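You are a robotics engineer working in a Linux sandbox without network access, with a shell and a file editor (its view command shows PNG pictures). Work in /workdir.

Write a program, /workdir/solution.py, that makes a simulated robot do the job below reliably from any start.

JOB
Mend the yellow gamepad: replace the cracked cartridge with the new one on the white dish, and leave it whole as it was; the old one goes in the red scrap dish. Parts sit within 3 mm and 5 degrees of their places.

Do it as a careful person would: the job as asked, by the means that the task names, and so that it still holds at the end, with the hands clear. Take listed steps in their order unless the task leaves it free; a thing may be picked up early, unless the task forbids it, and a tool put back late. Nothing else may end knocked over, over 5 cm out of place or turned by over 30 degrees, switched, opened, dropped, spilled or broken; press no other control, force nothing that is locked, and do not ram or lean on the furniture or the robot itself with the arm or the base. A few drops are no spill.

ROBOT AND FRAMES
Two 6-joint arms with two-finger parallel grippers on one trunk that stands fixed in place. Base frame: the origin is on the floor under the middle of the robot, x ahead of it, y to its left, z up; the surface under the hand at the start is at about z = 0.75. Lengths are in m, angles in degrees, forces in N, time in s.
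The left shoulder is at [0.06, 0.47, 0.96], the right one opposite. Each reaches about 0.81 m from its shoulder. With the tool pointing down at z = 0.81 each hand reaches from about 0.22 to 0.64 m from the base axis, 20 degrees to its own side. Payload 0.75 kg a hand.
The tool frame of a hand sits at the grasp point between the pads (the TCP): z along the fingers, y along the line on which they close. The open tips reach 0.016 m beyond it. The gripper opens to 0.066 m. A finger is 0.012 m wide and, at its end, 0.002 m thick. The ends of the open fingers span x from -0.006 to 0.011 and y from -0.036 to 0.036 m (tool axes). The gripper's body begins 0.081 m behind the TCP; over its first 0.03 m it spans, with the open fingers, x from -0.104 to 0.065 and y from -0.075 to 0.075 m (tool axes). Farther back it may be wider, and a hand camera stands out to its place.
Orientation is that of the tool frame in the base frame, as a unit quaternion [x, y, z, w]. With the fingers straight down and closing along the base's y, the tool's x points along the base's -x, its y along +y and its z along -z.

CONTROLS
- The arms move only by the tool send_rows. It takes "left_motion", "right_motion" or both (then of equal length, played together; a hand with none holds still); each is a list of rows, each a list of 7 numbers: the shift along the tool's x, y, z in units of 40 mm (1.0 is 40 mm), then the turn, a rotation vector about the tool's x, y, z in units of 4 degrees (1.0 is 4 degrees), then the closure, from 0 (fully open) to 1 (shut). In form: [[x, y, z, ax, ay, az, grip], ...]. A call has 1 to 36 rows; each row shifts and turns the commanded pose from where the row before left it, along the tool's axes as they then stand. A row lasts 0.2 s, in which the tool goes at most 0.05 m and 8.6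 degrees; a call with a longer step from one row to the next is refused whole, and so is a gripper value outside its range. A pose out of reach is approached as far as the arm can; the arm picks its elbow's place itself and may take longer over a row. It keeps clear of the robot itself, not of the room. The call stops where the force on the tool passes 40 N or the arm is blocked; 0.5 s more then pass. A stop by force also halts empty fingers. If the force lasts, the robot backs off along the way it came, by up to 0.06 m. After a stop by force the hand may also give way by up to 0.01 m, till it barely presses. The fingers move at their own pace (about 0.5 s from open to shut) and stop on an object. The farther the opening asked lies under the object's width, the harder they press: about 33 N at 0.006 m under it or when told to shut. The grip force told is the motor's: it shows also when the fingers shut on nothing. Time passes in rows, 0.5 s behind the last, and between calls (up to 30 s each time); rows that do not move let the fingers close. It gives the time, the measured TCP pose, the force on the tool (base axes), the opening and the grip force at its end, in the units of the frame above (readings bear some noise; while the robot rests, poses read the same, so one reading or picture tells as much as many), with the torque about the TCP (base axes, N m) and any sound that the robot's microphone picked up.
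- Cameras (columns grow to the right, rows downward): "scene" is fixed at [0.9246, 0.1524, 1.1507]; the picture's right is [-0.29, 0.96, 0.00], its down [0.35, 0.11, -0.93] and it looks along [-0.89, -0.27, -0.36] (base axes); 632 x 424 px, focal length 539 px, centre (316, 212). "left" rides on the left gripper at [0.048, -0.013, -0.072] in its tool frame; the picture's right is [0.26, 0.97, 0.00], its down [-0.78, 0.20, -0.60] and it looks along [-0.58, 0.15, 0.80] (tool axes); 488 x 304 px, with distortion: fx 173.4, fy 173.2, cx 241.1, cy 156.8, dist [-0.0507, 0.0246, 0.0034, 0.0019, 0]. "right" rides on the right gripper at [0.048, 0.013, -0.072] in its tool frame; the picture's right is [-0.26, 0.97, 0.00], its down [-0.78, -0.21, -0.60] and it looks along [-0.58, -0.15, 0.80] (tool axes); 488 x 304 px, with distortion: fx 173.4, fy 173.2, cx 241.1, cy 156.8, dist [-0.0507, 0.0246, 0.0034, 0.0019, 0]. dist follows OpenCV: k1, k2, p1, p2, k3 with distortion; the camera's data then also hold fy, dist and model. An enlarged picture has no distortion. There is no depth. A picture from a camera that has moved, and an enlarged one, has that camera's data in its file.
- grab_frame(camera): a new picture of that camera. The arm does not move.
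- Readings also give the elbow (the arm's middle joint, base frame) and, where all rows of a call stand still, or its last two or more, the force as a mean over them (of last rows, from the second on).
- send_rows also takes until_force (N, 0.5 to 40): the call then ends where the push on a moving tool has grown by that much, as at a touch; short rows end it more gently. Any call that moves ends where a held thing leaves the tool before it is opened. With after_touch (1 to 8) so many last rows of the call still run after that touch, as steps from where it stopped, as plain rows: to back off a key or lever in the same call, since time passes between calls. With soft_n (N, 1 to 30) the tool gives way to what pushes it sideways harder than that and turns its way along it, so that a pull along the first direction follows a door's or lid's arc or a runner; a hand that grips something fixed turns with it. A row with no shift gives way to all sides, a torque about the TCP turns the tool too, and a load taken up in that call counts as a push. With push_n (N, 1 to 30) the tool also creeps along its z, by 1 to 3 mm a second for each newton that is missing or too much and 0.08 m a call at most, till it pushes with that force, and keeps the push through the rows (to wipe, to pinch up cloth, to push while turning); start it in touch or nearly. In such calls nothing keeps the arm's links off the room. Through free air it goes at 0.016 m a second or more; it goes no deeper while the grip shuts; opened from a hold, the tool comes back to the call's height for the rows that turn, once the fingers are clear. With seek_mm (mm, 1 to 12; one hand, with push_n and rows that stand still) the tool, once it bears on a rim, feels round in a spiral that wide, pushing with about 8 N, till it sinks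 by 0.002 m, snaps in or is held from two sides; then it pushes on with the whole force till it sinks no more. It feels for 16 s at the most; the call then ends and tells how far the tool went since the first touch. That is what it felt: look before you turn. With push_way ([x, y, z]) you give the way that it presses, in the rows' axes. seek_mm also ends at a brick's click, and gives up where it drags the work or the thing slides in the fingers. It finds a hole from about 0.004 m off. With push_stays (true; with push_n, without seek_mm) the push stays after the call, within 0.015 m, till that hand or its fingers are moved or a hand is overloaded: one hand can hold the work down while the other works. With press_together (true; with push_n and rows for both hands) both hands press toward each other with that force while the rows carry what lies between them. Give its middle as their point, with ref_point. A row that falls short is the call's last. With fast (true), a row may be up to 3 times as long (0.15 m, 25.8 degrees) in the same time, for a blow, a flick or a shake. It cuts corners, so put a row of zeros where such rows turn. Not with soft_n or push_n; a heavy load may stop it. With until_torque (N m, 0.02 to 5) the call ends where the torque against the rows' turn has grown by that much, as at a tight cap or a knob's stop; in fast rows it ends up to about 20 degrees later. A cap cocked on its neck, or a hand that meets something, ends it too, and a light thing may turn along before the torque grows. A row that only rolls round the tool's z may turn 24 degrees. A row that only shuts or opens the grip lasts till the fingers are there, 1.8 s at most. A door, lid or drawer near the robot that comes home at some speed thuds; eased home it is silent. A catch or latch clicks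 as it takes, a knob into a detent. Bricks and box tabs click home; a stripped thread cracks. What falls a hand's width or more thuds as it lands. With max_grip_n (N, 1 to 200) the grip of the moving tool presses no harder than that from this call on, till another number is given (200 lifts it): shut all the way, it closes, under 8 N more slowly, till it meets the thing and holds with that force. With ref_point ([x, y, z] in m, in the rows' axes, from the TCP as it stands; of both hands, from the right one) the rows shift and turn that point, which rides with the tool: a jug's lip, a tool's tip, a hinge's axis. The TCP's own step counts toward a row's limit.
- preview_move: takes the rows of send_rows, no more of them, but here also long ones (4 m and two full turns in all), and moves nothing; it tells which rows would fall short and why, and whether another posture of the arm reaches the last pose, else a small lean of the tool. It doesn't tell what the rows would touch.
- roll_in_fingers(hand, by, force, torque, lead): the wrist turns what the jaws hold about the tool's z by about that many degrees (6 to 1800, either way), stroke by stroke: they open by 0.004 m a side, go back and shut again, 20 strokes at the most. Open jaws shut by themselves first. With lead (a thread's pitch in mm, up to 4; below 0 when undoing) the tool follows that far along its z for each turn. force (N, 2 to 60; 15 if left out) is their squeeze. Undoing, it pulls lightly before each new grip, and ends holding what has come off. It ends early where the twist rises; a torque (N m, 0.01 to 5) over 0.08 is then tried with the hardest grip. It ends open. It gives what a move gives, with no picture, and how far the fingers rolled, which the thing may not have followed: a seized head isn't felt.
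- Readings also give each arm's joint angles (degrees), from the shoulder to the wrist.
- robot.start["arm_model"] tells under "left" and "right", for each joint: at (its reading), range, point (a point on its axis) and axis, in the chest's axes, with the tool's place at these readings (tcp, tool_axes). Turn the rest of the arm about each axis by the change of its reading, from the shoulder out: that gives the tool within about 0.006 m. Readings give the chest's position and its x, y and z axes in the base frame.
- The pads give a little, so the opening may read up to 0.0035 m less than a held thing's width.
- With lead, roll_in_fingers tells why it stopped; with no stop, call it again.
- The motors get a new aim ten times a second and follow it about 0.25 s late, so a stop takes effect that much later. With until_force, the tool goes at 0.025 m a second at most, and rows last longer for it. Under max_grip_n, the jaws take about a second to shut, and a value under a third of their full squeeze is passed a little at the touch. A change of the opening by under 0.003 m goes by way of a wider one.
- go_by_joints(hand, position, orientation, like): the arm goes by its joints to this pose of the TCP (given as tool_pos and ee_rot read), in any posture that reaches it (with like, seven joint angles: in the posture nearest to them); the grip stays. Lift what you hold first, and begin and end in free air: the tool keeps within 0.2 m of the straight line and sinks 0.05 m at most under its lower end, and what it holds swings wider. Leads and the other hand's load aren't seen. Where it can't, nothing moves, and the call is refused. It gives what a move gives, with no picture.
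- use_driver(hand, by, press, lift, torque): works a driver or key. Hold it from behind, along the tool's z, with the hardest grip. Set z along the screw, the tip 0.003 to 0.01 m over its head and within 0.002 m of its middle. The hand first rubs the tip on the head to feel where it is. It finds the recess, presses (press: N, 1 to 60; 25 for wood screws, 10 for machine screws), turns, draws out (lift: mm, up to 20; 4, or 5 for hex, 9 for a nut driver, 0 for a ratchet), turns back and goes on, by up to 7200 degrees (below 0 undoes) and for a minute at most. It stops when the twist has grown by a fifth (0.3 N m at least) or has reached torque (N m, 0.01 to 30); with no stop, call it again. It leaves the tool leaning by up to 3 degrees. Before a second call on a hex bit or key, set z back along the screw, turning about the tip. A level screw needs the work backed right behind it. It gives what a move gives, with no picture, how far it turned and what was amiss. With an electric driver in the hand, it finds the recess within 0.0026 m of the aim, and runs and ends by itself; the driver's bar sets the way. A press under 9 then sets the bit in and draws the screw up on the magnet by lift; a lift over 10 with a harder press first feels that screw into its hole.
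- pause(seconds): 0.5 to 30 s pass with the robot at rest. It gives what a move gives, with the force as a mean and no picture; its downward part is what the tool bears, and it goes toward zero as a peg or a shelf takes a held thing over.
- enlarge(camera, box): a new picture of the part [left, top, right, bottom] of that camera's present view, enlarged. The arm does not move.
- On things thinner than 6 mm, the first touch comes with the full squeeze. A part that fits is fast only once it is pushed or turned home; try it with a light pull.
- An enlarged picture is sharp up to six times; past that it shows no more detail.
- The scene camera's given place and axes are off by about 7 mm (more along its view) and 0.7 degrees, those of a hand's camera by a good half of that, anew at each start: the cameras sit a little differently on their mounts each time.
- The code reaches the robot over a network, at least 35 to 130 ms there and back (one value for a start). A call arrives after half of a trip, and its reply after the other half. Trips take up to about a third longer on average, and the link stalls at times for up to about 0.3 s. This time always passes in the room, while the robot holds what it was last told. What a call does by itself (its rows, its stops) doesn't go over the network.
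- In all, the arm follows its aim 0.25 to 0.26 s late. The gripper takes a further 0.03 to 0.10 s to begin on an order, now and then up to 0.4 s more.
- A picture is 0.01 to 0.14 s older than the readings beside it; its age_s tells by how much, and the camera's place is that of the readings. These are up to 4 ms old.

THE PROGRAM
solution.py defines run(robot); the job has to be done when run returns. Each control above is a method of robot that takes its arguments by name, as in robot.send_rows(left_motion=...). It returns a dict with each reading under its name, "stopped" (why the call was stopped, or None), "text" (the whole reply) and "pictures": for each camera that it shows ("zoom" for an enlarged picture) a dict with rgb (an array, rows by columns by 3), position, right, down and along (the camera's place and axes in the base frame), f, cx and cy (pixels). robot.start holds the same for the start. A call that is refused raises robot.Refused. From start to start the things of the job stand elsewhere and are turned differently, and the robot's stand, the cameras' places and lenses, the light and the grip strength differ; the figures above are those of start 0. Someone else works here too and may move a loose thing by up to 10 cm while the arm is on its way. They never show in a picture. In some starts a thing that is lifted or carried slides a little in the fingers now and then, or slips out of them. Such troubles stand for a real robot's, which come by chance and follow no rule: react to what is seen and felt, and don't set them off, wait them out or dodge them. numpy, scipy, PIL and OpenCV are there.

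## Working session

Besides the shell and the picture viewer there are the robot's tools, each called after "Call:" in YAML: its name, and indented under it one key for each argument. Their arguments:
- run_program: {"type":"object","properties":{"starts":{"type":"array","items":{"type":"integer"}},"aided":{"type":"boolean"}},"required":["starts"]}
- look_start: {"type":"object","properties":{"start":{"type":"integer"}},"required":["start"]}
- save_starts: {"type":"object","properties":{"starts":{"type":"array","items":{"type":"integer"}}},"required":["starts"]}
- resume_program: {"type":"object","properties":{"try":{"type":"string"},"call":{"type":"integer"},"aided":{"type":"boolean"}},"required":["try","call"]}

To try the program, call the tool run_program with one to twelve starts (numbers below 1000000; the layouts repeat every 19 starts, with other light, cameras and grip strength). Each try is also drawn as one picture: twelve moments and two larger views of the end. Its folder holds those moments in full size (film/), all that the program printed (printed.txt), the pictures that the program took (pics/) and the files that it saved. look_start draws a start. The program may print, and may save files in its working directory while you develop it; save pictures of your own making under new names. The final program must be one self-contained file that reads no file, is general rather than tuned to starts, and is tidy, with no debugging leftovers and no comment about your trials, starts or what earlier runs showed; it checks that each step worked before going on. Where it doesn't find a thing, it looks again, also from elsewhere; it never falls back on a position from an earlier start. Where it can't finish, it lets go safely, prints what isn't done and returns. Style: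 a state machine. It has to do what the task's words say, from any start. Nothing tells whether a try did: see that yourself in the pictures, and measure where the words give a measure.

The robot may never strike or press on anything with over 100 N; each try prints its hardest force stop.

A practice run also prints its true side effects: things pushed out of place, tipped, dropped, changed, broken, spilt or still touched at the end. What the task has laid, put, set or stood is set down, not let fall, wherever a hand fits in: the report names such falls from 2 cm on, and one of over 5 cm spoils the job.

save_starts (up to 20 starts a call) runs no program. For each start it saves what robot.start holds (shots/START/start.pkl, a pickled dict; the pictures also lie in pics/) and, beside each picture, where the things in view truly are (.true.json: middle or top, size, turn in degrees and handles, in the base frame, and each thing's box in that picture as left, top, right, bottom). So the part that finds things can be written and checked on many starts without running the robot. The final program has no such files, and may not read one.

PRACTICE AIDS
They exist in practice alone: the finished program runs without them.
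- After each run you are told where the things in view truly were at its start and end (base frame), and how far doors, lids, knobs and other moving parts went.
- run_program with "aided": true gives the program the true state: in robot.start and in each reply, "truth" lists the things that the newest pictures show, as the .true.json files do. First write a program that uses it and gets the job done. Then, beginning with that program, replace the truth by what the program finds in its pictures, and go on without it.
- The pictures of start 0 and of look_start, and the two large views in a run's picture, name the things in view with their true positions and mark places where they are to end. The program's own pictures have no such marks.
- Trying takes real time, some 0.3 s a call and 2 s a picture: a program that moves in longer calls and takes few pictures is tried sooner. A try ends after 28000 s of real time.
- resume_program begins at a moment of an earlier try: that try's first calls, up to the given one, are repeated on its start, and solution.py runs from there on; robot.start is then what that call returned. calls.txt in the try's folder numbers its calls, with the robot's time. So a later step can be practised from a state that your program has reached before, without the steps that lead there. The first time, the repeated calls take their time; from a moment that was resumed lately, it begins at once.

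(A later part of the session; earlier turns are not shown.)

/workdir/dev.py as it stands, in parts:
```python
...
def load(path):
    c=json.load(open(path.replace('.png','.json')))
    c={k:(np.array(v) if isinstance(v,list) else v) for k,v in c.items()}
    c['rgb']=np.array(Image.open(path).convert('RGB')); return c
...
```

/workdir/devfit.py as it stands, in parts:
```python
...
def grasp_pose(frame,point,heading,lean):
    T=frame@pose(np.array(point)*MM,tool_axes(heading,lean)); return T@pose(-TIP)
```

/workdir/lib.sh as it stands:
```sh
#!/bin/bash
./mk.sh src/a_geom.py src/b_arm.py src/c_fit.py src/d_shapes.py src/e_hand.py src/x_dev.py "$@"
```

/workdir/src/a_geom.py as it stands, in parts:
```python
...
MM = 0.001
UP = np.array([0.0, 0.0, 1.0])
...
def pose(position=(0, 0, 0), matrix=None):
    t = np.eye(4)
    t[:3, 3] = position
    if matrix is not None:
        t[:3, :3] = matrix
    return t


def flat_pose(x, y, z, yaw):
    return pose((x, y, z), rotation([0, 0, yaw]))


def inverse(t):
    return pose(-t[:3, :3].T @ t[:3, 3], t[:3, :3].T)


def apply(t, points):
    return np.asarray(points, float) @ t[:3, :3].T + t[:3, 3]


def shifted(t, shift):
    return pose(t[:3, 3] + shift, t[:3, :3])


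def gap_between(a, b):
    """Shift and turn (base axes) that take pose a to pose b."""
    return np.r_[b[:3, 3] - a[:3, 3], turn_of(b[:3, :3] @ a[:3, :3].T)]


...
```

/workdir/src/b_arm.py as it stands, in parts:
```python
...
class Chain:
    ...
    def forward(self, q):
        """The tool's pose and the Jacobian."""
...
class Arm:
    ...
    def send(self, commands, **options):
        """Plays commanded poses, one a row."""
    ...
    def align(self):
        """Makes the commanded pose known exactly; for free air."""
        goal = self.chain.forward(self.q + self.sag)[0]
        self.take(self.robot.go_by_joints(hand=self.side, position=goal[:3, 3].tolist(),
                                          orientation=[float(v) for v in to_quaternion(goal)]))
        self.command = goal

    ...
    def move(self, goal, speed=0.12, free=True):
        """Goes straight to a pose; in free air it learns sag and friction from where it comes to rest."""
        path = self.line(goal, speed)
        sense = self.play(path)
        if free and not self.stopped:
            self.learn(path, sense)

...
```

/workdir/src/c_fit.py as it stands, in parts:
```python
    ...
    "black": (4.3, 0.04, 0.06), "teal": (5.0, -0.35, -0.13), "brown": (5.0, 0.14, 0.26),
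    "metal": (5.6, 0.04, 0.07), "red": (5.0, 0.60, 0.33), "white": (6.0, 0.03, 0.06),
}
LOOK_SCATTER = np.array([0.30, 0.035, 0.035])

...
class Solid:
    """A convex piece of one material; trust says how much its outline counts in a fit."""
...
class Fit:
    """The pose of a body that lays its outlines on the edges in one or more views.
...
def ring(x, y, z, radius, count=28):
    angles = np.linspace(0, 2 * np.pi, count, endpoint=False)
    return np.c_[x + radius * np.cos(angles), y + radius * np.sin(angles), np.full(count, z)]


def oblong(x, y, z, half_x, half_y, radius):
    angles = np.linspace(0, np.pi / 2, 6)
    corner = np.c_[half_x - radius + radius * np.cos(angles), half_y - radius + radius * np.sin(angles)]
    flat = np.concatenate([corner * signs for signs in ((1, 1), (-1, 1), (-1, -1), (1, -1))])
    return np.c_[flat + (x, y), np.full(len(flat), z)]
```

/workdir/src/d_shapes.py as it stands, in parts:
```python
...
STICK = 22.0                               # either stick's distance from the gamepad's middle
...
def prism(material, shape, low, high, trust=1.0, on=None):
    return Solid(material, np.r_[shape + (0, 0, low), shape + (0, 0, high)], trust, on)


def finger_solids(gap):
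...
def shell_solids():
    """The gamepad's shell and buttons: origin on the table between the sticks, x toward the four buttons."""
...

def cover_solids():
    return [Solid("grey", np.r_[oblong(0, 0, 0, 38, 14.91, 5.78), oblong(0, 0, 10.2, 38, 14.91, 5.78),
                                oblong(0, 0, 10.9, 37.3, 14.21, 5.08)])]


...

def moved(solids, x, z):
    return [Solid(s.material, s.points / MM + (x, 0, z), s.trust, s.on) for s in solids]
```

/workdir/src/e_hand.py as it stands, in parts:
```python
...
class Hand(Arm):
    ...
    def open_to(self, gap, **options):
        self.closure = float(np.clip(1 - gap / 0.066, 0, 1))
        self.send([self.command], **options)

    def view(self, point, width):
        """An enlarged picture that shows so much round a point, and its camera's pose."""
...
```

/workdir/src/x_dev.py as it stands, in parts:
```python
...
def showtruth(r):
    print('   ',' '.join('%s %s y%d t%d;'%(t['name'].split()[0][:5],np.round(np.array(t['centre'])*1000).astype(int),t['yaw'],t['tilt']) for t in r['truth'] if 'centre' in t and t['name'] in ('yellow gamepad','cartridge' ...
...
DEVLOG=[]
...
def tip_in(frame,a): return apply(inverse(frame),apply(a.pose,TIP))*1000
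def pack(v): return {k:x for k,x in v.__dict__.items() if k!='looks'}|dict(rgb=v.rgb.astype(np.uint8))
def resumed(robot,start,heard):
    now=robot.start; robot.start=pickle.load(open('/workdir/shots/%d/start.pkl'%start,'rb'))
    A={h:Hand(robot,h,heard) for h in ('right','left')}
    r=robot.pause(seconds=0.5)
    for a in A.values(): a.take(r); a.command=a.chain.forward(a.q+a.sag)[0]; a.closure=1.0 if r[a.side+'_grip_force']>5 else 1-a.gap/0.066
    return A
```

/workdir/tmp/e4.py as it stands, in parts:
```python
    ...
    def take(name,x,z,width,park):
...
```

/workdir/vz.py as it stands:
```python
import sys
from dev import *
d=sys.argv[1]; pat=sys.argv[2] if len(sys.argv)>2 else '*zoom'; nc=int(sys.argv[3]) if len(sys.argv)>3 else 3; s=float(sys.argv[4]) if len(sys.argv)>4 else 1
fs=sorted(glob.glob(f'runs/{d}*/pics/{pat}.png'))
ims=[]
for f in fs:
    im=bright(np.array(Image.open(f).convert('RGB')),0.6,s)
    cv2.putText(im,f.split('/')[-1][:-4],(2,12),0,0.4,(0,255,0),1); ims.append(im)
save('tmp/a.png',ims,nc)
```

View /workdir/tmp/a.png

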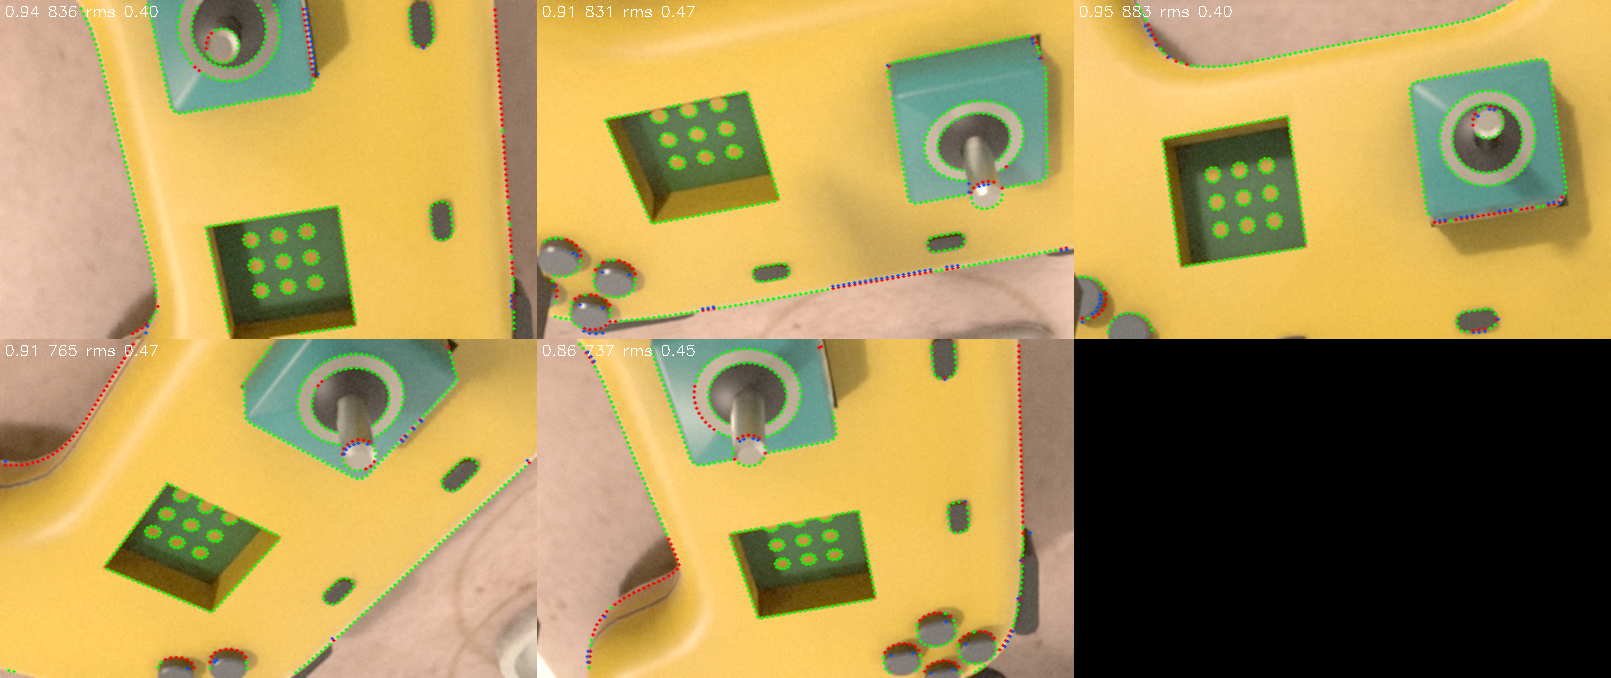

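```bash
cd /workdir && python - <<'E'
s=open('src/c_fit.py').read()
s=s.replace('''"white": (6.0, 0.03, 0.06),
''','''"white": (6.0, 0.03, 0.06),
    "shade": (4.9, 0.14, 0.39), "steel": (5.3, 0.04, 0.05),
''')
open('src/c_fit.py','w').write(s)
s=open('src/d_shapes.py').read()
i=s.index('def cover_solids'); j=s.index('def moved')
s=s[:i]+'''def socket_solids():
    """An empty socket with its contacts; origin in the middle of its floor."""
    return [prism("shade", oblong(0, 0, 0, 11.3, 11.3, 0.1), 7.0, 7.0)] + [
        prism("yellow", ring(x, y, 0, 1.36), 0, 0) for x in (-5, 0, 5) for y in (-5, 0, 5)]


def cartridge_solids(material, sunk=0.0):
    square = oblong(0, 0, 0, 11.03, 11.03, 1.5)
    return [prism(material, square, sunk, 14.3, 0.2), prism(material, square, 13.3, 14.3),
            prism("steel", ring(0, 0, 0, 7.47), 14.95, 15.25), prism("black", ring(0, 0, 0, 5.47), 15.25, 15.25),
            prism("steel", ring(0, 0, 0, 2.18), 16.2, 27.5, 0), prism("metal", ring(0, 0, 0, 2.18), 26.5, 27.5, 0.5)]


def cover_solids(holes=None):
    side = oblong(0, 0, 0, 38.05, 14.93, 5.85)
    top = np.r_[side + (0, 0, 9.3), side + (0, 0, 10.3), oblong(0, 0, 10.85, 37.5, 14.39, 5.3)]
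    return [prism("grey", side, 0, 9.8, 0.2), Solid("grey", top)] + [
        prism(holes or "black", ring(x, 0, 0, 6.39), 10.85, 10.85, 1.0 if holes else 0) for x in (-STICK, STICK)]


def grip_solids():
    cap = np.r_[ring(0, 0, 13.0, 9.72), ring(0, 0, 16.4, 9.72), ring(0, 0, 16.8, 9.36)]
    return [prism("black", ring(0, 0, 0, 10.5), 0, 1.1), prism("black", ring(0, 0, 0, 7.5), 1, 13, 0), Solid("black", cap)]


'''+s[j:]
open('src/d_shapes.py','w').write(s)
E
tail -5 runs/023_start3/calls.txt; cat > tmp/e6.py <<'E'
def run(robot):
    heard=[]; shots=[]
    try: body(robot,heard,shots)
    finally: pickle.dump((shots,DEVLOG),open('log.pkl','wb'))
def body(robot,heard,shots):
    A=resumed(robot,3,heard); a,b=A['right'],A['left']
    old=pickle.load(open('/workdir/runs/022_start3/log.pkl','rb'))[0][-1]; a.mount=inverse(old['tool'])@old['cam']; st=dict(pad=old['pad'])
    a.sag=np.radians([0,-0.82,-0.27,0.1,-0.13,0]); a.friction=np.radians([0.15,0.69,0.43,0.19,0.25,0.23]); a.align()
    lean=np.radians(20); H=np.pi
    def shot(tag,point,width):
        v,c=a.view(point,width); shots.append(dict(tag=tag,view=pack(v),cam=c,tool=c@inverse(a.mount),gap=a.gap,pad=st['pad'])); return v,c
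    def fingers(c): return (finger_solids(a.gap),c@inverse(a.mount))
    def say(tag):
        print(tag,'t',a.reply['time_s'],'tip',tip_in(st['pad'],a),'F',a.force,'gap',a.gap,heard,a.stopped or ''); heard.clear()
    def rest(): a.send([a.chain.forward(a.q+a.sag)[0]])
    new=flat_pose(0.44,-0.024,0.75,np.radians(-166+180+90)); teal=cartridge_solids('teal')
    for h,rc in ((60,0.02),(35,0.005),(10.5,0.003)):
        a.move(grasp_pose(new,(0,0,h),0,lean),0.1)
        if h==60: a.open_to(0.04)
        v,c=shot('new',apply(new,(0,0,.014)),0.08)
        for r in (rc,0.002): f=Fit([(v,c,teal,[],[fingers(c)])],new,[.01]*3+[.02,.02,.1],reach=r,pivot=(0,0,.014)); new=f.pose
        print('new',f.share,tip_in(new,a))
    a.move(grasp_pose(new,(0,0,10.5),0,lean),0.05); print(tip_in(new,a))
    a.open_to(0); say('closed'); st['held']=inverse(grasp_pose(np.eye(4),(0,0,10.5),0,lean))
    a.move(shifted(a.pose,UP*0.05),0.06)
    def inhand(solids,piv,tag='held',w=0.06):
        v,c=shot(tag,apply(a.pose@st['held'],piv),w); tool=c@inverse(a.mount)
        f=Fit([(v,a.mount,solids,[],[(finger_solids(a.gap),np.eye(4))])],st['held'],[.003,.0003,.003,.005,.03,.005],reach=0.003,pivot=piv)
        print('inhand',round(f.share,2),gap_between(st['held']@pose(piv),f.pose@pose(piv))*[1e3,1e3,1e3,57,57,57],np.sqrt(np.diag(f.variance))*[1e3,1e3,1e3,57,57,57]); st['held']=f.pose
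    inhand(teal,(0,0,.014))
    padS=shell_solids()+moved(socket_solids(),22,19.5)+moved(cartridge_solids('teal',7),-22,19.5)
    def look(reach=0.003,tag='look',held=teal):
        pad=st['pad']; v,c=shot(tag,apply(pad,(0.011,0.006,0.03)),0.15); tool=c@inverse(a.mount)
        f=Fit([(v,c,padS,[],[(held,tool@st['held']),fingers(c)])],pad,[.01]*3+[.03]*3,reach=reach,pivot=(0.022,0,.026)); st['pad']=shots[-1]['pad']=f.pose
        print('  look',round(f.share,2),gap_between(pad@pose(f.pivot),f.pose@pose(f.pivot))*[1e3,1e3,1e3,57,57,57],np.sqrt(np.diag(f.variance))*[1e3,1e3,1e3,57,57,57])
    def goal(x,y,z): return st['pad']@flat_pose(x*MM,y*MM,z*MM,H)@inverse(st['held'])
    def where():
        d=gap_between(flat_pose(0.022,0,0.0195,H),inverse(st['pad'])@a.pose@st['held'])*[1e3,1e3,1e3,57,57,57]; return d
    a.move(goal(22,0,70),0.12); look(0.015); look(); inhand(teal,(0,0,.014))
    a.move(goal(22,0,36),0.06); look(); print(where())
    for off in [(0,0),(0.8,0),(0,-1.5),(-1.5,1.0),(2.5,0)]:
        for k in range(6):
            a.move(goal(22+off[0],off[1],29),0.04)
            if k==0: look()
            e=where()
            if np.abs(e[:2]-off).max()<0.5: break
        print('OFF',off,k,e)
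        for z in (25,22,18):
            a.move(goal(22+off[0],off[1],z),0.02,free=False); print('  z',z,where(),a.force,heard); heard.clear()
        look(); inhand(teal,(0,0,.014)); print('  now',where())
        if where()[2]>3:
            R=inverse(a.command)[:3,:3]
            r=robot.send_rows(right_motion=[[0]*6+[1.0]]*2,push_n=10,seek_mm=4,push_way=(R@-st['pad'][:3,2]).tolist()); a.take(r)
            print('  SEEK',[l for l in r['text'].split('\n') if not l.startswith(('left','right','chest'))]); look(); inhand(teal,(0,0,.014)); print('  now',where(),a.force)
            a.command=a.chain.forward(a.q+a.sag)[0]
        showtruth(robot.grab_frame(camera='scene'))
        a.move(shifted(a.pose,st['pad'][:3,2]*0.016),0.02,free=False); print('  up',where(),heard); heard.clear(); a.align(); look(); inhand(teal,(0,0,.014))
E
./lib.sh tmp/e6.py
```

```text
169 185.3 s enlarge
170 185.4 s enlarge
171 187.9 s send_rows
172 188.0 s enlarge
173 188.2 s enlarge
667 solution.py
```

Call:
resume_program:
  try: "023_start3"
  call: 173
  aided: true

```text
start 3: the program ran to its end; ended at 352 s after 115 calls; force stops 0; side effects: gp unit r is still touched; picture: runs/024_start3/film.png
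truly, at the start (base frame, m): yellow gamepad middle [0.328, -0.185, 0.765], turned -92.0 degrees; cartridge middle [0.44, -0.024, 0.764], turned -166.0 degrees; stick cover middle [0.333, -0.185, 0.781], turned -92.0 degrees; thumb grip middle [0.334, -0.163, 0.796], turned -92.0 degrees; thumb grip middle [0.333, -0.207, 0.796], turned -92.0 degrees; red scrap dish top [0.323, -0.026, 0.754], turned -81.0 degrees; red scrap dish middle [0.323, -0.026, 0.758], turned -81.0 degrees; white dish middle [0.448, -0.188, 0.754], turned -90.0 degrees; iron's power key middle [0.578, -0.334, 0.772], slid to -0.0 (shut 0.0, open 0.002); service card middle [0.519, -0.225, 0.79], turned -90.0 degrees; cordless soldering iron middle [0.578, -0.333, 0.762], turned -90.0 degrees; soldering tray middle [0.615, -0.34, 0.757], turned -90.0 degrees; kitchen scale middle [0.66, -0.08, 0.759], turned -90.0 degrees; green circuit board middle [0.642, -0.39, 0.756], turned -90.0 degrees
truly, at the end (base frame, m): yellow gamepad middle [0.31, -0.178, 0.765], turned -100.0 degrees; cartridge middle [0.32, -0.157, 0.783], turned -100.0 degrees; cartridge middle [0.327, -0.198, 0.799], turned 172.0 degrees; stick cover middle [0.325, -0.352, 0.755], turned -93.0 degrees; thumb grip middle [0.298, -0.289, 0.758], turned -92.0 degrees; thumb grip middle [0.354, -0.291, 0.758], turned -91.0 degrees; cracked cartridge middle [0.394, -0.298, 0.764], turned -92.0 degrees; white dish middle [0.448, -0.188, 0.754], turned -90.0 degrees; red scrap dish middle [0.323, -0.026, 0.758], turned -81.0 degrees; service card middle [0.519, -0.225, 0.79], turned -90.0 degrees; cordless soldering iron middle [0.578, -0.333, 0.762], turned -90.0 degrees; iron's power key middle [0.578, -0.334, 0.772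], slid to -0.0 (shut 0.0, open 0.002); soldering tray middle [0.615, -0.34, 0.757], turned -90.0 degrees; kitchen scale middle [0.66, -0.08, 0.759], turned -90.0 degrees; green circuit board middle [0.642, -0.39, 0.756], turned -90.0 degrees; solder reel middle [0.729, -0.278, 0.762], turned -130.0 degrees
truly, parts that move: iron's power key slides from 0 (shut) to 2 (open) mm: -0 at the start, -0 to -0 on the way, -0 at the end; curing drawer slides from 0 (shut) to 92 (open) mm: 0 at the start, 0 to 0 on the way, 0 at the end
up [-10.46  -3.77  16.43   0.1    0.58   0.43] []
  look 0.06 [-1.13 -1.43  2.43  0.31 -0.42 -1.39] [0.79 0.45 1.29 1.59 1.52 0.73]
inhand 0.84 [-0.02 -0.01  0.02  0.07 -0.16  0.05] [0.08 0.03 0.15 0.23 0.36 0.22]
  look 0.09 [ 0.76  0.73  2.43 -0.18 -0.17  0.45] [0.42 0.61 1.04 1.51 1.02 0.53]
OFF (-1.5, 1.0) 5 [-1.6   2.5  11.13  0.46  0.09  0.25]
  z 25 [-1.2   0.69  4.39 -0.08 -0.04  0.13] [ 0.9  1.6 -2. ] []
  z 22 [-2.6   2.2   3.72  0.29  0.15 -0.1 ] [-0.6 -0.4  3.9] []
  z 18 [-2.83  2.37  1.22  0.06  0.43 -0.16] [ 0.1 -0.4  5.5] []
  look 0.09 [ 0.78 -0.8  -0.18 -0.36  0.77  0.56] [0.53 0.56 1.11 1.42 1.23 0.59]
inhand 0.9 [ 0.05 -0.   -0.07  0.1   0.1  -0.04] [0.07 0.03 0.14 0.23 0.37 0.21]
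  now [-3.56  1.55  1.57  0.69  0.98 -0.65]
    yello [ 311 -174  765] y-99 t0; cartr [ 321 -153  783] y-99 t0; cartr [ 333 -206  790] y171 t2; stick [ 325 -352  755] y-93 t0; thumb [ 298 -289  758] y-92 t0; thumb [ 354 -291  758] y-91 t0; crack [ 394 -298  764] y-92 t0;
  up [-3.5   1.26 18.31  0.71  0.93 -0.5 ] []
  look 0.06 [ 0.74  1.44  1.89 -0.95  0.77  0.25] [0.62 0.45 1.29 1.28 1.21 0.67]
inhand 0.89 [-0.07 -0.01  0.12  0.08 -0.14 -0.04] [0.07 0.03 0.14 0.23 0.37 0.2 ]
  look 0.08 [-0.26  0.84 -1.35 -0.54  0.6   0.12] [0.6  0.92 2.53 1.43 1.38 0.61]
OFF (2.5, 0) 5 [ 2.18  1.43 10.39  0.03 -0.   -0.35]
  z 25 [ 2.46 -0.33  4.75  0.05 -0.02  0.05] [-0.6  0.5 -2. ] []
  z 22 [ 2.02  0.65  3.47  0.06  0.16 -0.27] [ 1.1 -0.4  0.6] []
  z 18 [ 0.21  1.7   3.53  0.42  0.54 -0.08] [ 0.3 -0.6  1.3] []
  look 0.1 [-0.5  -0.84 -0.05 -0.74  0.06 -0.53] [0.47 0.57 1.05 1.39 0.87 0.52]
inhand 0.91 [ 0.04  0.01 -0.07  0.03  0.01 -0.01] [0.07 0.03 0.13 0.22 0.36 0.2 ]
  now [-0.77  2.06  3.68  0.35  1.3   0.46]
  SEEK ['time_s: 347.6', 'the right tool went since the first touch: [-0.0059, 0.0086, 0.0]']
  look 0.05 [-1.28 -2.05 -3.   -0.57  0.04  0.59] [0.95 0.41 1.28 1.49 1.57 0.87]
inhand 0.98 [ 0.04  0.01 -0.1   0.04 -0.05 -0.02] [0.06 0.03 0.13 0.22 0.35 0.2 ]
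  now [-12.21  -3.16   4.62   0.5    2.14  -0.58] [-5.3 -4.3 11.8]
    yello [ 310 -178  764] y-100 t0; cartr [ 320 -157  783] y-100 t0; cartr [ 329 -198  790] y172 t1; stick [ 325 -352  755] y-93 t0; thumb [ 298 -289  758] y-92 t0; thumb [ 354 -291  758] y-91 t0; crack [ 394 -298  764] y-92 t0;
  up [-11.64  -5.46  13.53  -0.2    1.29   0.2 ] []
  look 0.07 [-0.47 -0.83 -2.85 -0.11 -0.06 -0.35] [0.85 0.4  1.29 1.33 1.62 0.82]
inhand 0.97 [-0.06 -0.01  0.12 -0.    0.12  0.07] [0.06 0.03 0.13 0.22 0.34 0.19]
```

```bash
cd /workdir && head -60 runs/024_start3/printed.txt && python vz.py 024 '*zoom' 6 0.6
```

```text
new 0.946987951807229 [-2.12  3.16 59.66]
new 0.9474940334128878 [-0.83  0.23 31.67]
new 0.9663461538461539 [ 0.32 -0.76 10.19]
[-1.25 -0.49  6.48]
closed t 201.3 tip [-168.09   98.92    2.23] F [-3.3 -2.8  0. ] gap 0.0207 [] 
inhand 0.96 [ 2.53 -0.09 -3.64  0.04  0.37 -0.18] [0.06 0.02 0.11 0.22 0.29 0.18]
  look 0.92 [-0.04 -1.28 -0.67  0.83 -1.14 -0.05] [0.11 0.09 0.37 0.54 0.4  0.15]
  look 0.92 [-0.06  0.38  0.05  0.31 -0.19 -0.03] [0.11 0.09 0.38 0.55 0.45 0.15]
inhand 0.98 [-0.02 -0.01  0.09 -0.02 -0.07 -0.06] [0.06 0.03 0.12 0.22 0.34 0.19]
  look 0.92 [-0.68 -1.72 -0.08 -0.63  0.09 -0.07] [0.13 0.12 0.48 0.6  0.36 0.17]
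[-0.39 -0.3  14.02 -0.18  0.2  -0.16]
  look 0.9 [ 0.02 -0.09  0.16 -0.33  0.05 -0.05] [0.15 0.12 0.48 0.64 0.38 0.2 ]
OFF (0, 0) 5 [-0.67  0.34 10.39 -0.02  0.15 -0.13]
  z 25 [ 0.6  -0.96  4.31 -0.36 -0.22 -0.08] [-0.5  0.  -1.1] []
  z 22 [-1.43  0.02  4.09 -0.03  0.25 -0.06] [-0.1 -0.4  3.2] []
  z 18 [-2.43  2.05  3.84  0.3   0.7  -0.46] [-2.1 -1.9  8.8] []
  look 0.89 [ 2.29  2.18 -0.43  0.2  -0.17 -0.14] [0.12 0.11 0.34 0.51 0.4  0.17]
inhand 0.98 [ 0.11  0.04 -0.15 -0.02  0.24 -0.01] [0.06 0.03 0.13 0.22 0.33 0.19]
  now [-0.22 -0.04  4.58  0.16  0.74 -0.3 ]
  SEEK ['time_s: 237.6', 'the right tool went since the first touch: [-0.0066, 0.0075, 0.0001]']
  look 0.04 [ 0.36 -0.46 -0.96 -0.14  0.23 -0.02] [0.47 0.37 1.32 1.37 1.36 0.64]
inhand 0.91 [ 0.08  0.03 -0.13 -0.02  0.1  -0.  ] [0.07 0.03 0.14 0.22 0.34 0.21]
  now [-8.26 -7.24  5.7   0.76  1.   -0.32] [-4.5 -4.1 10.6]
    yello [ 320 -177  764] y-93 t0; cartr [ 327 -155  783] y-93 t0; cartr [ 324 -199  787] y177 t2; stick [ 325 -352  755] y-93 t0; thumb [ 298 -289  758] y-92 t0; thumb [ 354 -291  758] y-91 t0; crack [ 394 -298  764] y-92 t0;
  up [-8.25 -8.28 15.73  0.41  0.45 -0.08] []
  look 0.05 [ 4.84  4.32 -7.78  0.39  0.06 -0.27] [0.91 0.41 1.41 1.43 1.58 0.86]
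inhand 0.99 [-0.1  -0.02  0.13  0.04 -0.19  0.01] [0.06 0.03 0.13 0.22 0.34 0.19]
  look 0.08 [-1.32 -2.98  8.42 -0.06 -0.21 -1.14] [0.27 0.21 0.81 1.68 1.35 0.36]
OFF (0.8, 0) 5 [ 0.79 -0.45  8.39 -0.12  0.04  0.16]
  z 25 [ 0.4   0.12  8.19 -0.04  0.38 -0.16] [-2.6 -1.2  7. ] []
  z 22 [-2.1   1.94  7.93  0.2   0.82 -0.42] [-3.8 -1.5 12.3] []
  z 18 [-3.49  2.99  7.45  0.52  1.14 -0.37] [-3.7 -4.1 18.1] []
  look 0.08 [ 1.8  -0.03 -0.57  0.09 -0.21 -0.81] [0.28 0.28 0.73 1.36 1.54 0.37]
inhand 0.87 [ 0.11  0.06 -0.27  0.18  0.    0.  ] [0.07 0.03 0.14 0.23 0.37 0.21]
  now [-3.4   1.2   8.39  0.12  1.07  0.49]
  SEEK ['time_s: 269.8', 'the right tool went since the first touch: [-0.0109, 0.0062, -0.0026]']
  look 0.0 [ 0.74  0.22 -0.14 -0.   -0.01 -0.03] [4.16 9.62 9.86 1.71 1.71 1.66]
inhand 0.98 [-0.01  0.01  0.05  0.17  0.03 -0.06] [0.06 0.03 0.13 0.23 0.39 0.19]
  now [ -8.28 -11.04   6.48  -0.05   0.41   0.56] [-3.8 -4.1  9.1]
    yello [ 323 -175  764] y-94 t0; cartr [ 331 -154  783] y-94 t0; cartr [ 327 -197  787] y176 t1; stick [ 325 -352  755] y-93 t0; thumb [ 298 -289  758] y-92 t0; thumb [ 354 -291  758] y-91 t0; crack [ 394 -298  764] y-92 t0;
  up [ -7.85 -12.52  17.27  -0.54  -0.14   0.81] []
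  look 0.02 [ 0.38  2.29 -1.65  0.3  -0.16 -0.54] [1.62 2.05 7.09 1.53 1.64 1.3 ]
inhand 0.98 [ 0.04  0.01 -0.08  0.09 -0.1   0.1 ] [0.06 0.03 0.13 0.23 0.37 0.2 ]
  look 0.07 [-1.61 -1.86  5.68  0.22  0.17 -0.71] [0.68 1.09 3.31 1.54 1.65 0.85]
OFF (0, -1.5) 4 [-0.11 -1.24  9.81  0.01  0.06  0.04]
  z 25 [ 0.12 -1.49  5.34 -0.08  0.13  0.19] [-1.   0.4 -0.9] []
  z 22 [-1.24 -0.41  5.19  0.22  0.3   0.09] [-1.7 -0.6  3.1] []
  z 18 [-2.53  1.28  4.94  0.37  0.77 -0.52] [-1.3 -2.1 12. ] []
  look 0.1 [-0.89  0.92 -2.52 -0.17  0.34 -1.87] [0.23 0.31 0.69 1.57 1.35 0.34]
inhand 0.86 [-0.   -0.01  0.02  0.09 -0.06  0.09] [0.07 0.03 0.15 0.23 0.38 0.21]
  now [-1.86  2.28  7.43  0.5   1.    1.29]
  SEEK ['time_s: 300.9', 'the right tool went since the first touch: [-0.0066, 0.007, -0.0001]']
  look 0.07 [-4.17 -2.81  1.6  -0.67 -0.21  0.25] [0.79 0.31 0.85 1.12 1.6  0.72]
inhand 0.94 [-0.03  0.    0.08  0.15 -0.17 -0.04] [0.07 0.03 0.13 0.23 0.36 0.2 ]
  now [-11.4   -1.59   5.85   0.25   1.26   0.37] [-1.7 -2.2  7.9]
    yello [ 312 -172  764] y-98 t0; cartr [ 320 -151  783] y-98 t0; cartr [ 331 -196  790] y173 t2; stick [ 325 -352  755] y-93 t0; thumb [ 298 -289  758] y-92 t0; thumb [ 354 -291  758] y-91 t0; crack [ 394 -298  764] y-92 t0;
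  up [-10.46  -3.77  16.43   0.1    0.58   0.43] []
  look 0.06 [-1.13 -1.43  2.43  0.31 -0.42 -1.39] [0.79 0.45 1.29 1.59 1.52 0.73]
inhand 0.84 [-0.02 -0.01  0.02  0.07 -0.16  0.05] [0.08 0.03 0.15 0.23 0.36 0.22]
  look 0.09 [ 0.76  0.73  2.43 -0.18 -0.17  0.45] [0.42 0.61 1.04 1.51 1.02 0.53]
```

View /workdir/tmp/a.png

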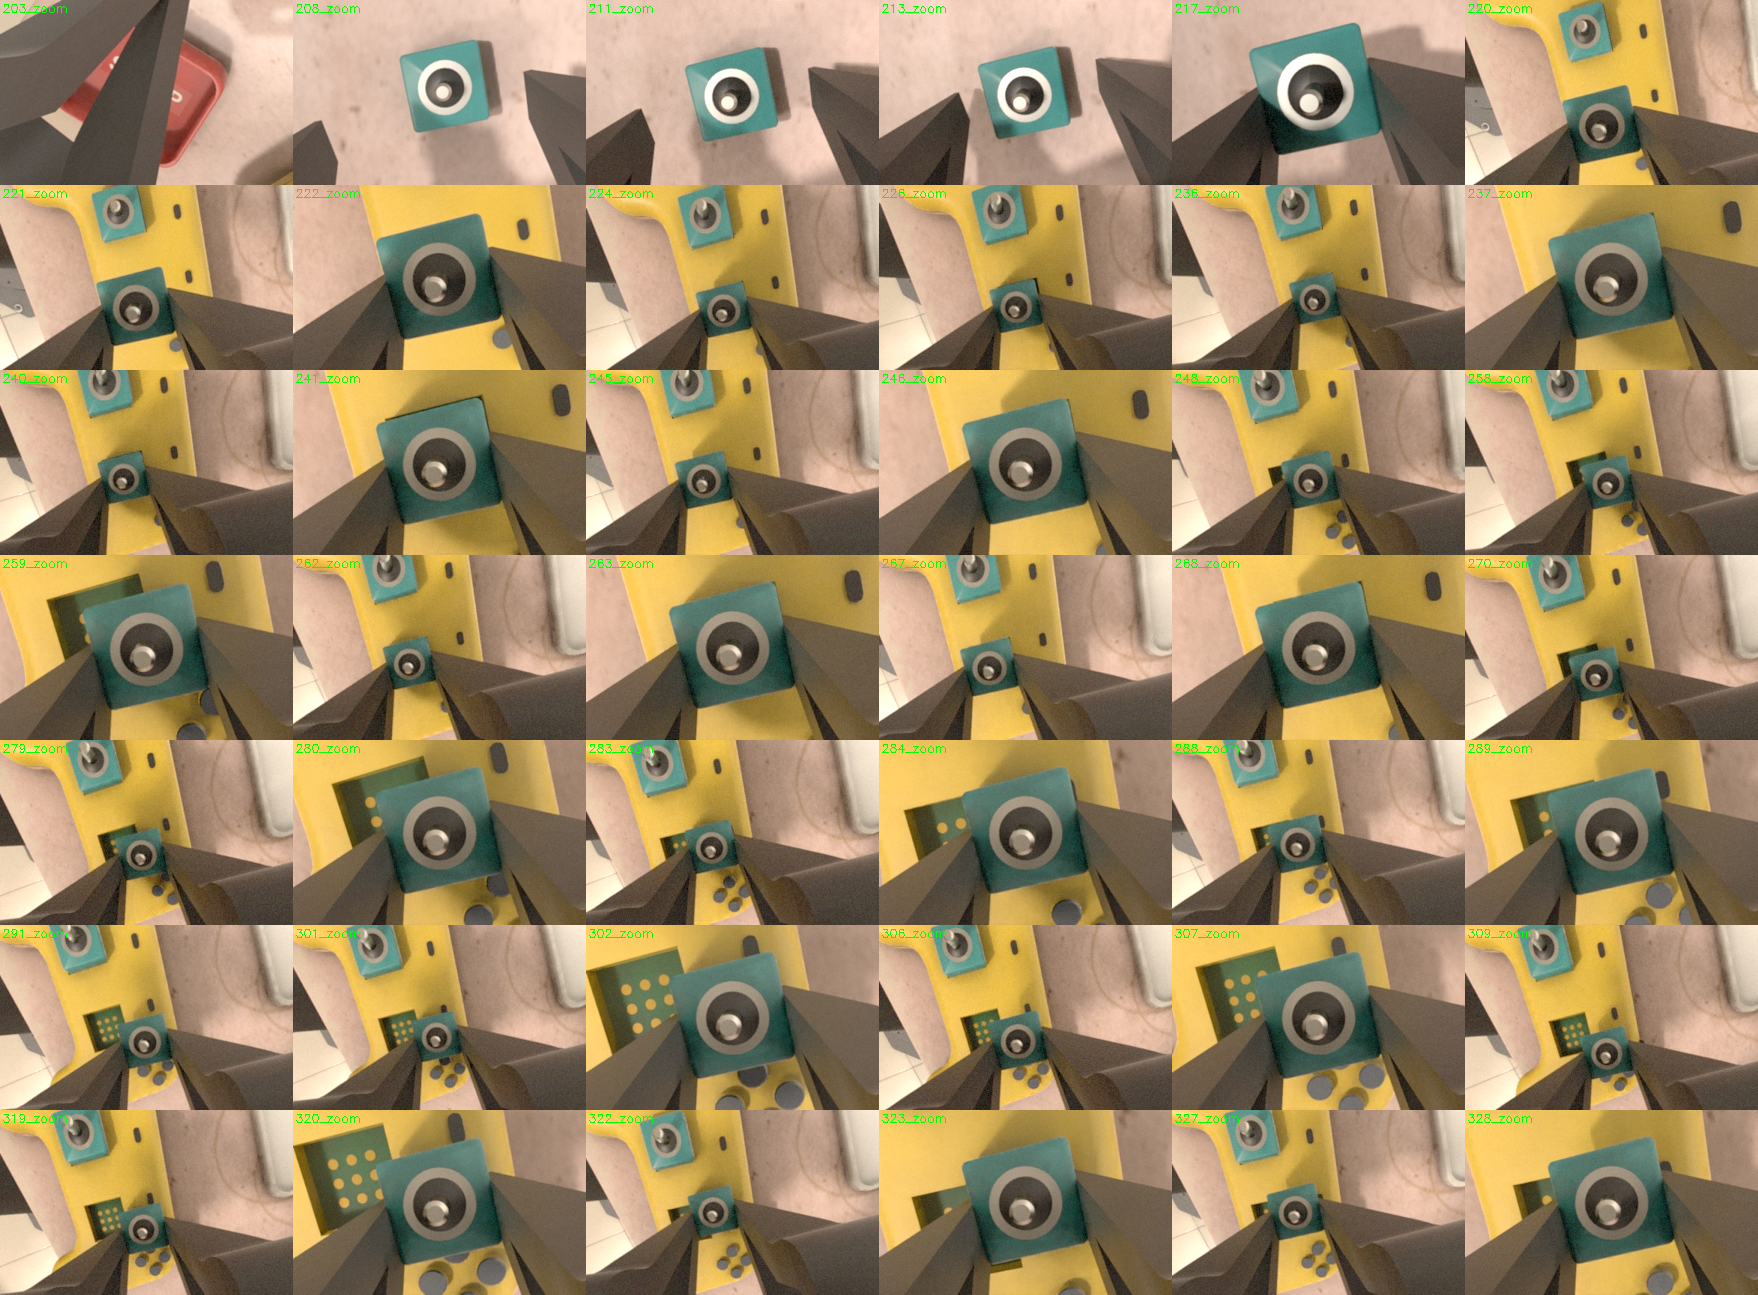

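```bash
cd /workdir && python - <<'E'
s=open('tmp/e6.py').read()
s=s.replace("""    a.move(grasp_pose(new,(0,0,10.5),0,lean),0.05); print(tip_in(new,a))
""","""    for k in range(6):
        e=tip_in(new,a)-(0,0,11)
        if np.abs(e).max()<1: break
        a.move(grasp_pose(new,(0,0,11),0,lean),0.05); print(tip_in(new,a))
""")
i=s.index("    for off in")
s=s[:i]+'''    for off in [(0,0),(1,0),(0,-1),(-1.5,0),(0,1.5),(2,0),(0,-2),(1,1),(-1,1),(0,0),(0.5,-0.5),(-2.5,0),(0,0)]:
        a.move(goal(22+off[0],off[1],29),0.04); look(0.005); a.move(goal(22+off[0],off[1],29),0.04); e0=where()
        a.move(goal(22+off[0],off[1],23),0.015,free=False); e1=where(); F=a.force; look(0.005); e2=where()
        print('OFF',off,e0[:3],'down',e1[:3],F,heard,'seen',e2); heard.clear()
        if off==(0,0) and e2[2]<5.5:
            for z in (20,17,14): a.move(goal(22+off[0],off[1],z),0.015,free=False); print('  z',z,where(),a.force,heard); heard.clear()
            look(0.005); inhand(teal,(0,0,.014)); print('  now',where())
        a.move(shifted(a.pose,st['pad'][:3,2]*0.014),0.02,free=False); print('  up',where(),heard); heard.clear(); look(0.008)
'''
s=s.replace("        print('  look',","        if f.share<0.7: print('  look',")
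open('tmp/e6.py','w').write(s)
E
./lib.sh tmp/e6.py
```

```text
661 solution.py
```

Call:
resume_program:
  try: "023_start3"
  call: 173
  aided: true

```text
start 3: the program ran to its end; ended at 326 s after 125 calls; force stops 0; side effects: gp unit r is still touched; picture: runs/025_start3/film.png
truly, at the start (base frame, m): yellow gamepad middle [0.328, -0.185, 0.765], turned -92.0 degrees; cartridge middle [0.44, -0.024, 0.764], turned -166.0 degrees; stick cover middle [0.333, -0.185, 0.781], turned -92.0 degrees; thumb grip middle [0.334, -0.163, 0.796], turned -92.0 degrees; thumb grip middle [0.333, -0.207, 0.796], turned -92.0 degrees; red scrap dish top [0.323, -0.026, 0.754], turned -81.0 degrees; red scrap dish middle [0.323, -0.026, 0.758], turned -81.0 degrees; white dish middle [0.448, -0.188, 0.754], turned -90.0 degrees; iron's power key middle [0.578, -0.334, 0.772], slid to -0.0 (shut 0.0, open 0.002); service card middle [0.519, -0.225, 0.79], turned -90.0 degrees; cordless soldering iron middle [0.578, -0.333, 0.762], turned -90.0 degrees; soldering tray middle [0.615, -0.34, 0.757], turned -90.0 degrees; kitchen scale middle [0.66, -0.08, 0.759], turned -90.0 degrees; green circuit board middle [0.642, -0.39, 0.756], turned -90.0 degrees
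truly, at the end (base frame, m): yellow gamepad middle [0.33, -0.187, 0.765], turned -91.0 degrees; cartridge middle [0.336, -0.165, 0.783], turned -91.0 degrees; cartridge middle [0.336, -0.209, 0.796], turned 179.0 degrees; stick cover middle [0.325, -0.352, 0.755], turned -93.0 degrees; thumb grip middle [0.298, -0.289, 0.758], turned -92.0 degrees; thumb grip middle [0.354, -0.291, 0.758], turned -91.0 degrees; cracked cartridge middle [0.394, -0.298, 0.764], turned -92.0 degrees; red scrap dish top [0.323, -0.026, 0.754], turned -81.0 degrees; white dish middle [0.448, -0.188, 0.754], turned -90.0 degrees; service card middle [0.519, -0.225, 0.79], turned -90.0 degrees; red scrap dish middle [0.323, -0.026, 0.758], turned -81.0 degrees; cordless soldering iron middle [0.578, -0.333, 0.762], turned -90.0 degrees; iron's power key middle [0.578, -0.334, 0.772], slid to -0.0 (shut 0.0, open 0.002); soldering tray middle [0.615, -0.34, 0.757], turned -90.0 degrees; green circuit board middle [0.642, -0.39, 0.756], turned -90.0 degrees; kitchen scale middle [0.66, -0.08, 0.759], turned -90.0 degrees
truly, parts that move: iron's power key slides from 0 (shut) to 2 (open) mm: -0 at the start, -0 to -0 on the way, -0 at the end; kitchen scale tare button slides from 0 (shut) to 2 (open) mm: -0 at the start, -0 to -0 on the way, -0 at the end
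1.11  0.21 17.65 -0.05  0.31  0.03] []
OFF (0, -1) [-0.79 -0.69 10.78] down [ 0.27 -1.12  2.98] [ 0.8  2.  -0.2] [] seen [ 0.08  0.46  2.86 -0.07  0.36  0.38]
  up [-1.84  1.82 17.78  0.16  0.75  0.56] []
OFF (-1.5, 0) [-1.87  0.32 10.07] down [-3.38  0.78  6.98] [-1.9 -1.7  5.3] [] seen [-3.52  0.68  7.26  0.08  0.64  0.01]
  up [-3.91  0.82 20.98  0.12  0.63  0.12] []
OFF (0, 1.5) [-0.15  1.39  8.64] down [-0.45  1.95  3.8 ] [0.6 1.2 1.3] [] seen [-0.32  0.29  3.8   0.18  0.11 -0.96]
  up [-0.68  0.1  17.62  0.02  0.24 -1.16] []
OFF (2, 0) [ 2.19 -0.59  8.97] down [2.25 0.52 3.75] [-0.9  0.8 -1.4] [] seen [-0.68  0.24  3.94  0.06  0.13 -0.13]
  up [-1.12  0.54 18.13  0.06  0.22  0.05] []
OFF (0, -2) [-0.4  -0.55  9.97] down [-0.44 -0.95  3.7 ] [ 0.2  1.  -0.9] [] seen [-0.59  0.04  3.88 -0.06  0.41  0.16]
  up [-1.38  1.06 18.05  0.06  0.53  0.01] []
OFF (1, 1) [1.2  0.94 9.32] down [0.92 0.83 3.41] [-2.3 -0.7  1.4] [] seen [-0.57  0.49  3.73 -0.11  0.11 -0.37]
  up [-1.42  0.65 17.34 -0.2   0.27 -0.37] []
OFF (-1, 1) [-2.17  2.11  9.86] down [-1.19  1.16  3.56] [-1.2  1.1  1.8] [] seen [-0.04 -0.24  3.58 -0.17  0.08 -0.57]
  up [-0.16  0.12 17.52 -0.11  0.17 -0.64] []
OFF (0, 0) [-0.74  0.14  9.63] down [-0.71 -0.45  3.75] [ 0.5 -0.3 -0.6] [] seen [-0.74 -0.31  3.95 -0.09  0.25  0.35]
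  z 20 [-1.97  0.34  3.53 -0.01  0.51 -0.19] [-1.6 -1.2  9.3] []
  z 17 [-2.2   1.55  3.09  0.27  0.67 -0.28] [-7.5 -4.6 14.8] []
  z 14 [-4.25  3.3   2.86  0.7   1.13 -0.39] [-5.6 -3.3 16.6] []
inhand 0.97 [-0.92  0.09  2.55  0.18 -0.84 -0.16] [0.07 0.03 0.15 0.25 0.51 0.2 ]
  now [-0.65  0.73  0.34  0.8   0.21 -0.26]
  up [-2.21  0.56 14.43  0.86  0.56 -0.13] []
OFF (0.5, -0.5) [-0.43  0.72  9.87] down [ 0.69 -0.91  2.59] [-0.7 -0.1 -0.8] [] seen [-0.53  0.08  2.36 -0.11  0.35  0.13]
  up [-1.35  0.5  16.87 -0.05  0.63  0.27] []
OFF (-2.5, 0) [-3.13  1.32  9.33] down [-4.82  1.69  7.36] [-0.9 -0.9  6.8] [] seen [-5.14  1.79  7.51  0.42  0.41 -0.11]
  up [-5.52  2.36 21.23  0.54  0.45 -0.26] []
OFF (0, 0) [ 0.41 -1.27  8.68] down [-0.47 -0.37  3.44] [-0.8 -0.6 -1.6] [] seen [-0.47 -0.1   3.22 -0.04  0.26  0.2 ]
  z 20 [-0.04 -0.23  0.74  0.06  0.07  0.09] [-0.6 -1.1 -1.8] []
  z 17 [-1.81  1.45  0.04  0.27  0.53  0.09] [-0.9 -0.6  6.1] []
  z 14 [-2.4   2.03 -0.18  0.44  0.67  0.01] [-1.5 -1.  10.8] []
inhand 0.97 [-0.    0.02 -0.02  0.1  -0.32  0.  ] [0.07 0.03 0.14 0.25 0.48 0.2 ]
  now [-0.89  0.52  0.2   0.66  0.5  -0.06]
  up [-0.85  0.75 13.98  0.67  0.49  0.07] []
```

```bash
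cd /workdir && cat runs/025_start3/printed.txt
```

```text
new 0.9549763033175356 [-1.96  1.9  59.09]
new 0.9481132075471698 [ 0.21 -0.33 34.64]
new 0.9710144927536232 [-0.32  1.02  9.97]
[-0.56  0.29 10.05]
closed t 201.1 tip [-169.01   99.23    6.23] F [ 1.3  0.9 -0.2] gap 0.0207 [] 
inhand 0.93 [ 0.3  -0.06  0.09 -0.14  0.2   0.15] [0.07 0.03 0.13 0.24 0.35 0.19]
inhand 0.98 [ 0.01 -0.01  0.   -0.13 -0.04  0.02] [0.06 0.03 0.13 0.23 0.33 0.19]
[-1.01  1.15 15.83  0.01  0.29 -0.26]
OFF (0, 0) [0.01 0.15 9.83] down [ 1.07 -1.53  2.6 ] [ 0.1 -1.1 -1.3] [] seen [-0.6  -0.05  2.4  -0.23  0.23  0.11]
  z 20 [ 0.14 -0.21  0.48 -0.   -0.05  0.15] [-0.3  0.  -1.6] []
  z 17 [-1.05  1.25  0.24  0.35  0.25 -0.35] [-1.5 -2.6  6.2] []
  z 14 [-2.77  2.69  0.03  0.51  0.57 -0.29] [-0.9 -1.1 10.8] []
inhand 0.98 [ 0.11  0.03 -0.15 -0.06  0.05 -0.01] [0.07 0.03 0.14 0.23 0.34 0.19]
  now [-0.67  0.11  0.56  0.53  0.36 -0.32]
  up [-1.78  0.67 15.67  0.64  0.63 -0.29] []
OFF (1, 0) [ 0.46  1.21 10.07] down [ 1.13 -0.5   3.09] [ 0.3  0.6 -2.6] [] seen [-0.25 -0.27  2.66  0.01  0.19  0.04]
  up [-1.11  0.21 17.65 -0.05  0.31  0.03] []
OFF (0, -1) [-0.79 -0.69 10.78] down [ 0.27 -1.12  2.98] [ 0.8  2.  -0.2] [] seen [ 0.08  0.46  2.86 -0.07  0.36  0.38]
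  up [-1.84  1.82 17.78  0.16  0.75  0.56] []
OFF (-1.5, 0) [-1.87  0.32 10.07] down [-3.38  0.78  6.98] [-1.9 -1.7  5.3] [] seen [-3.52  0.68  7.26  0.08  0.64  0.01]
  up [-3.91  0.82 20.98  0.12  0.63  0.12] []
OFF (0, 1.5) [-0.15  1.39  8.64] down [-0.45  1.95  3.8 ] [0.6 1.2 1.3] [] seen [-0.32  0.29  3.8   0.18  0.11 -0.96]
  up [-0.68  0.1  17.62  0.02  0.24 -1.16] []
OFF (2, 0) [ 2.19 -0.59  8.97] down [2.25 0.52 3.75] [-0.9  0.8 -1.4] [] seen [-0.68  0.24  3.94  0.06  0.13 -0.13]
  up [-1.12  0.54 18.13  0.06  0.22  0.05] []
OFF (0, -2) [-0.4  -0.55  9.97] down [-0.44 -0.95  3.7 ] [ 0.2  1.  -0.9] [] seen [-0.59  0.04  3.88 -0.06  0.41  0.16]
  up [-1.38  1.06 18.05  0.06  0.53  0.01] []
OFF (1, 1) [1.2  0.94 9.32] down [0.92 0.83 3.41] [-2.3 -0.7  1.4] [] seen [-0.57  0.49  3.73 -0.11  0.11 -0.37]
  up [-1.42  0.65 17.34 -0.2   0.27 -0.37] []
OFF (-1, 1) [-2.17  2.11  9.86] down [-1.19  1.16  3.56] [-1.2  1.1  1.8] [] seen [-0.04 -0.24  3.58 -0.17  0.08 -0.57]
  up [-0.16  0.12 17.52 -0.11  0.17 -0.64] []
OFF (0, 0) [-0.74  0.14  9.63] down [-0.71 -0.45  3.75] [ 0.5 -0.3 -0.6] [] seen [-0.74 -0.31  3.95 -0.09  0.25  0.35]
  z 20 [-1.97  0.34  3.53 -0.01  0.51 -0.19] [-1.6 -1.2  9.3] []
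  z 17 [-2.2   1.55  3.09  0.27  0.67 -0.28] [-7.5 -4.6 14.8] []
  z 14 [-4.25  3.3   2.86  0.7   1.13 -0.39] [-5.6 -3.3 16.6] []
inhand 0.97 [-0.92  0.09  2.55  0.18 -0.84 -0.16] [0.07 0.03 0.15 0.25 0.51 0.2 ]
  now [-0.65  0.73  0.34  0.8   0.21 -0.26]
  up [-2.21  0.56 14.43  0.86  0.56 -0.13] []
OFF (0.5, -0.5) [-0.43  0.72  9.87] down [ 0.69 -0.91  2.59] [-0.7 -0.1 -0.8] [] seen [-0.53  0.08  2.36 -0.11  0.35  0.13]
  up [-1.35  0.5  16.87 -0.05  0.63  0.27] []
OFF (-2.5, 0) [-3.13  1.32  9.33] down [-4.82  1.69  7.36] [-0.9 -0.9  6.8] [] seen [-5.14  1.79  7.51  0.42  0.41 -0.11]
  up [-5.52  2.36 21.23  0.54  0.45 -0.26] []
OFF (0, 0) [ 0.41 -1.27  8.68] down [-0.47 -0.37  3.44] [-0.8 -0.6 -1.6] [] seen [-0.47 -0.1   3.22 -0.04  0.26  0.2 ]
  z 20 [-0.04 -0.23  0.74  0.06  0.07  0.09] [-0.6 -1.1 -1.8] []
  z 17 [-1.81  1.45  0.04  0.27  0.53  0.09] [-0.9 -0.6  6.1] []
  z 14 [-2.4   2.03 -0.18  0.44  0.67  0.01] [-1.5 -1.  10.8] []
inhand 0.97 [-0.    0.02 -0.02  0.1  -0.32  0.  ] [0.07 0.03 0.14 0.25 0.48 0.2 ]
  now [-0.89  0.52  0.2   0.66  0.5  -0.06]
  up [-0.85  0.75 13.98  0.67  0.49  0.07] []
```

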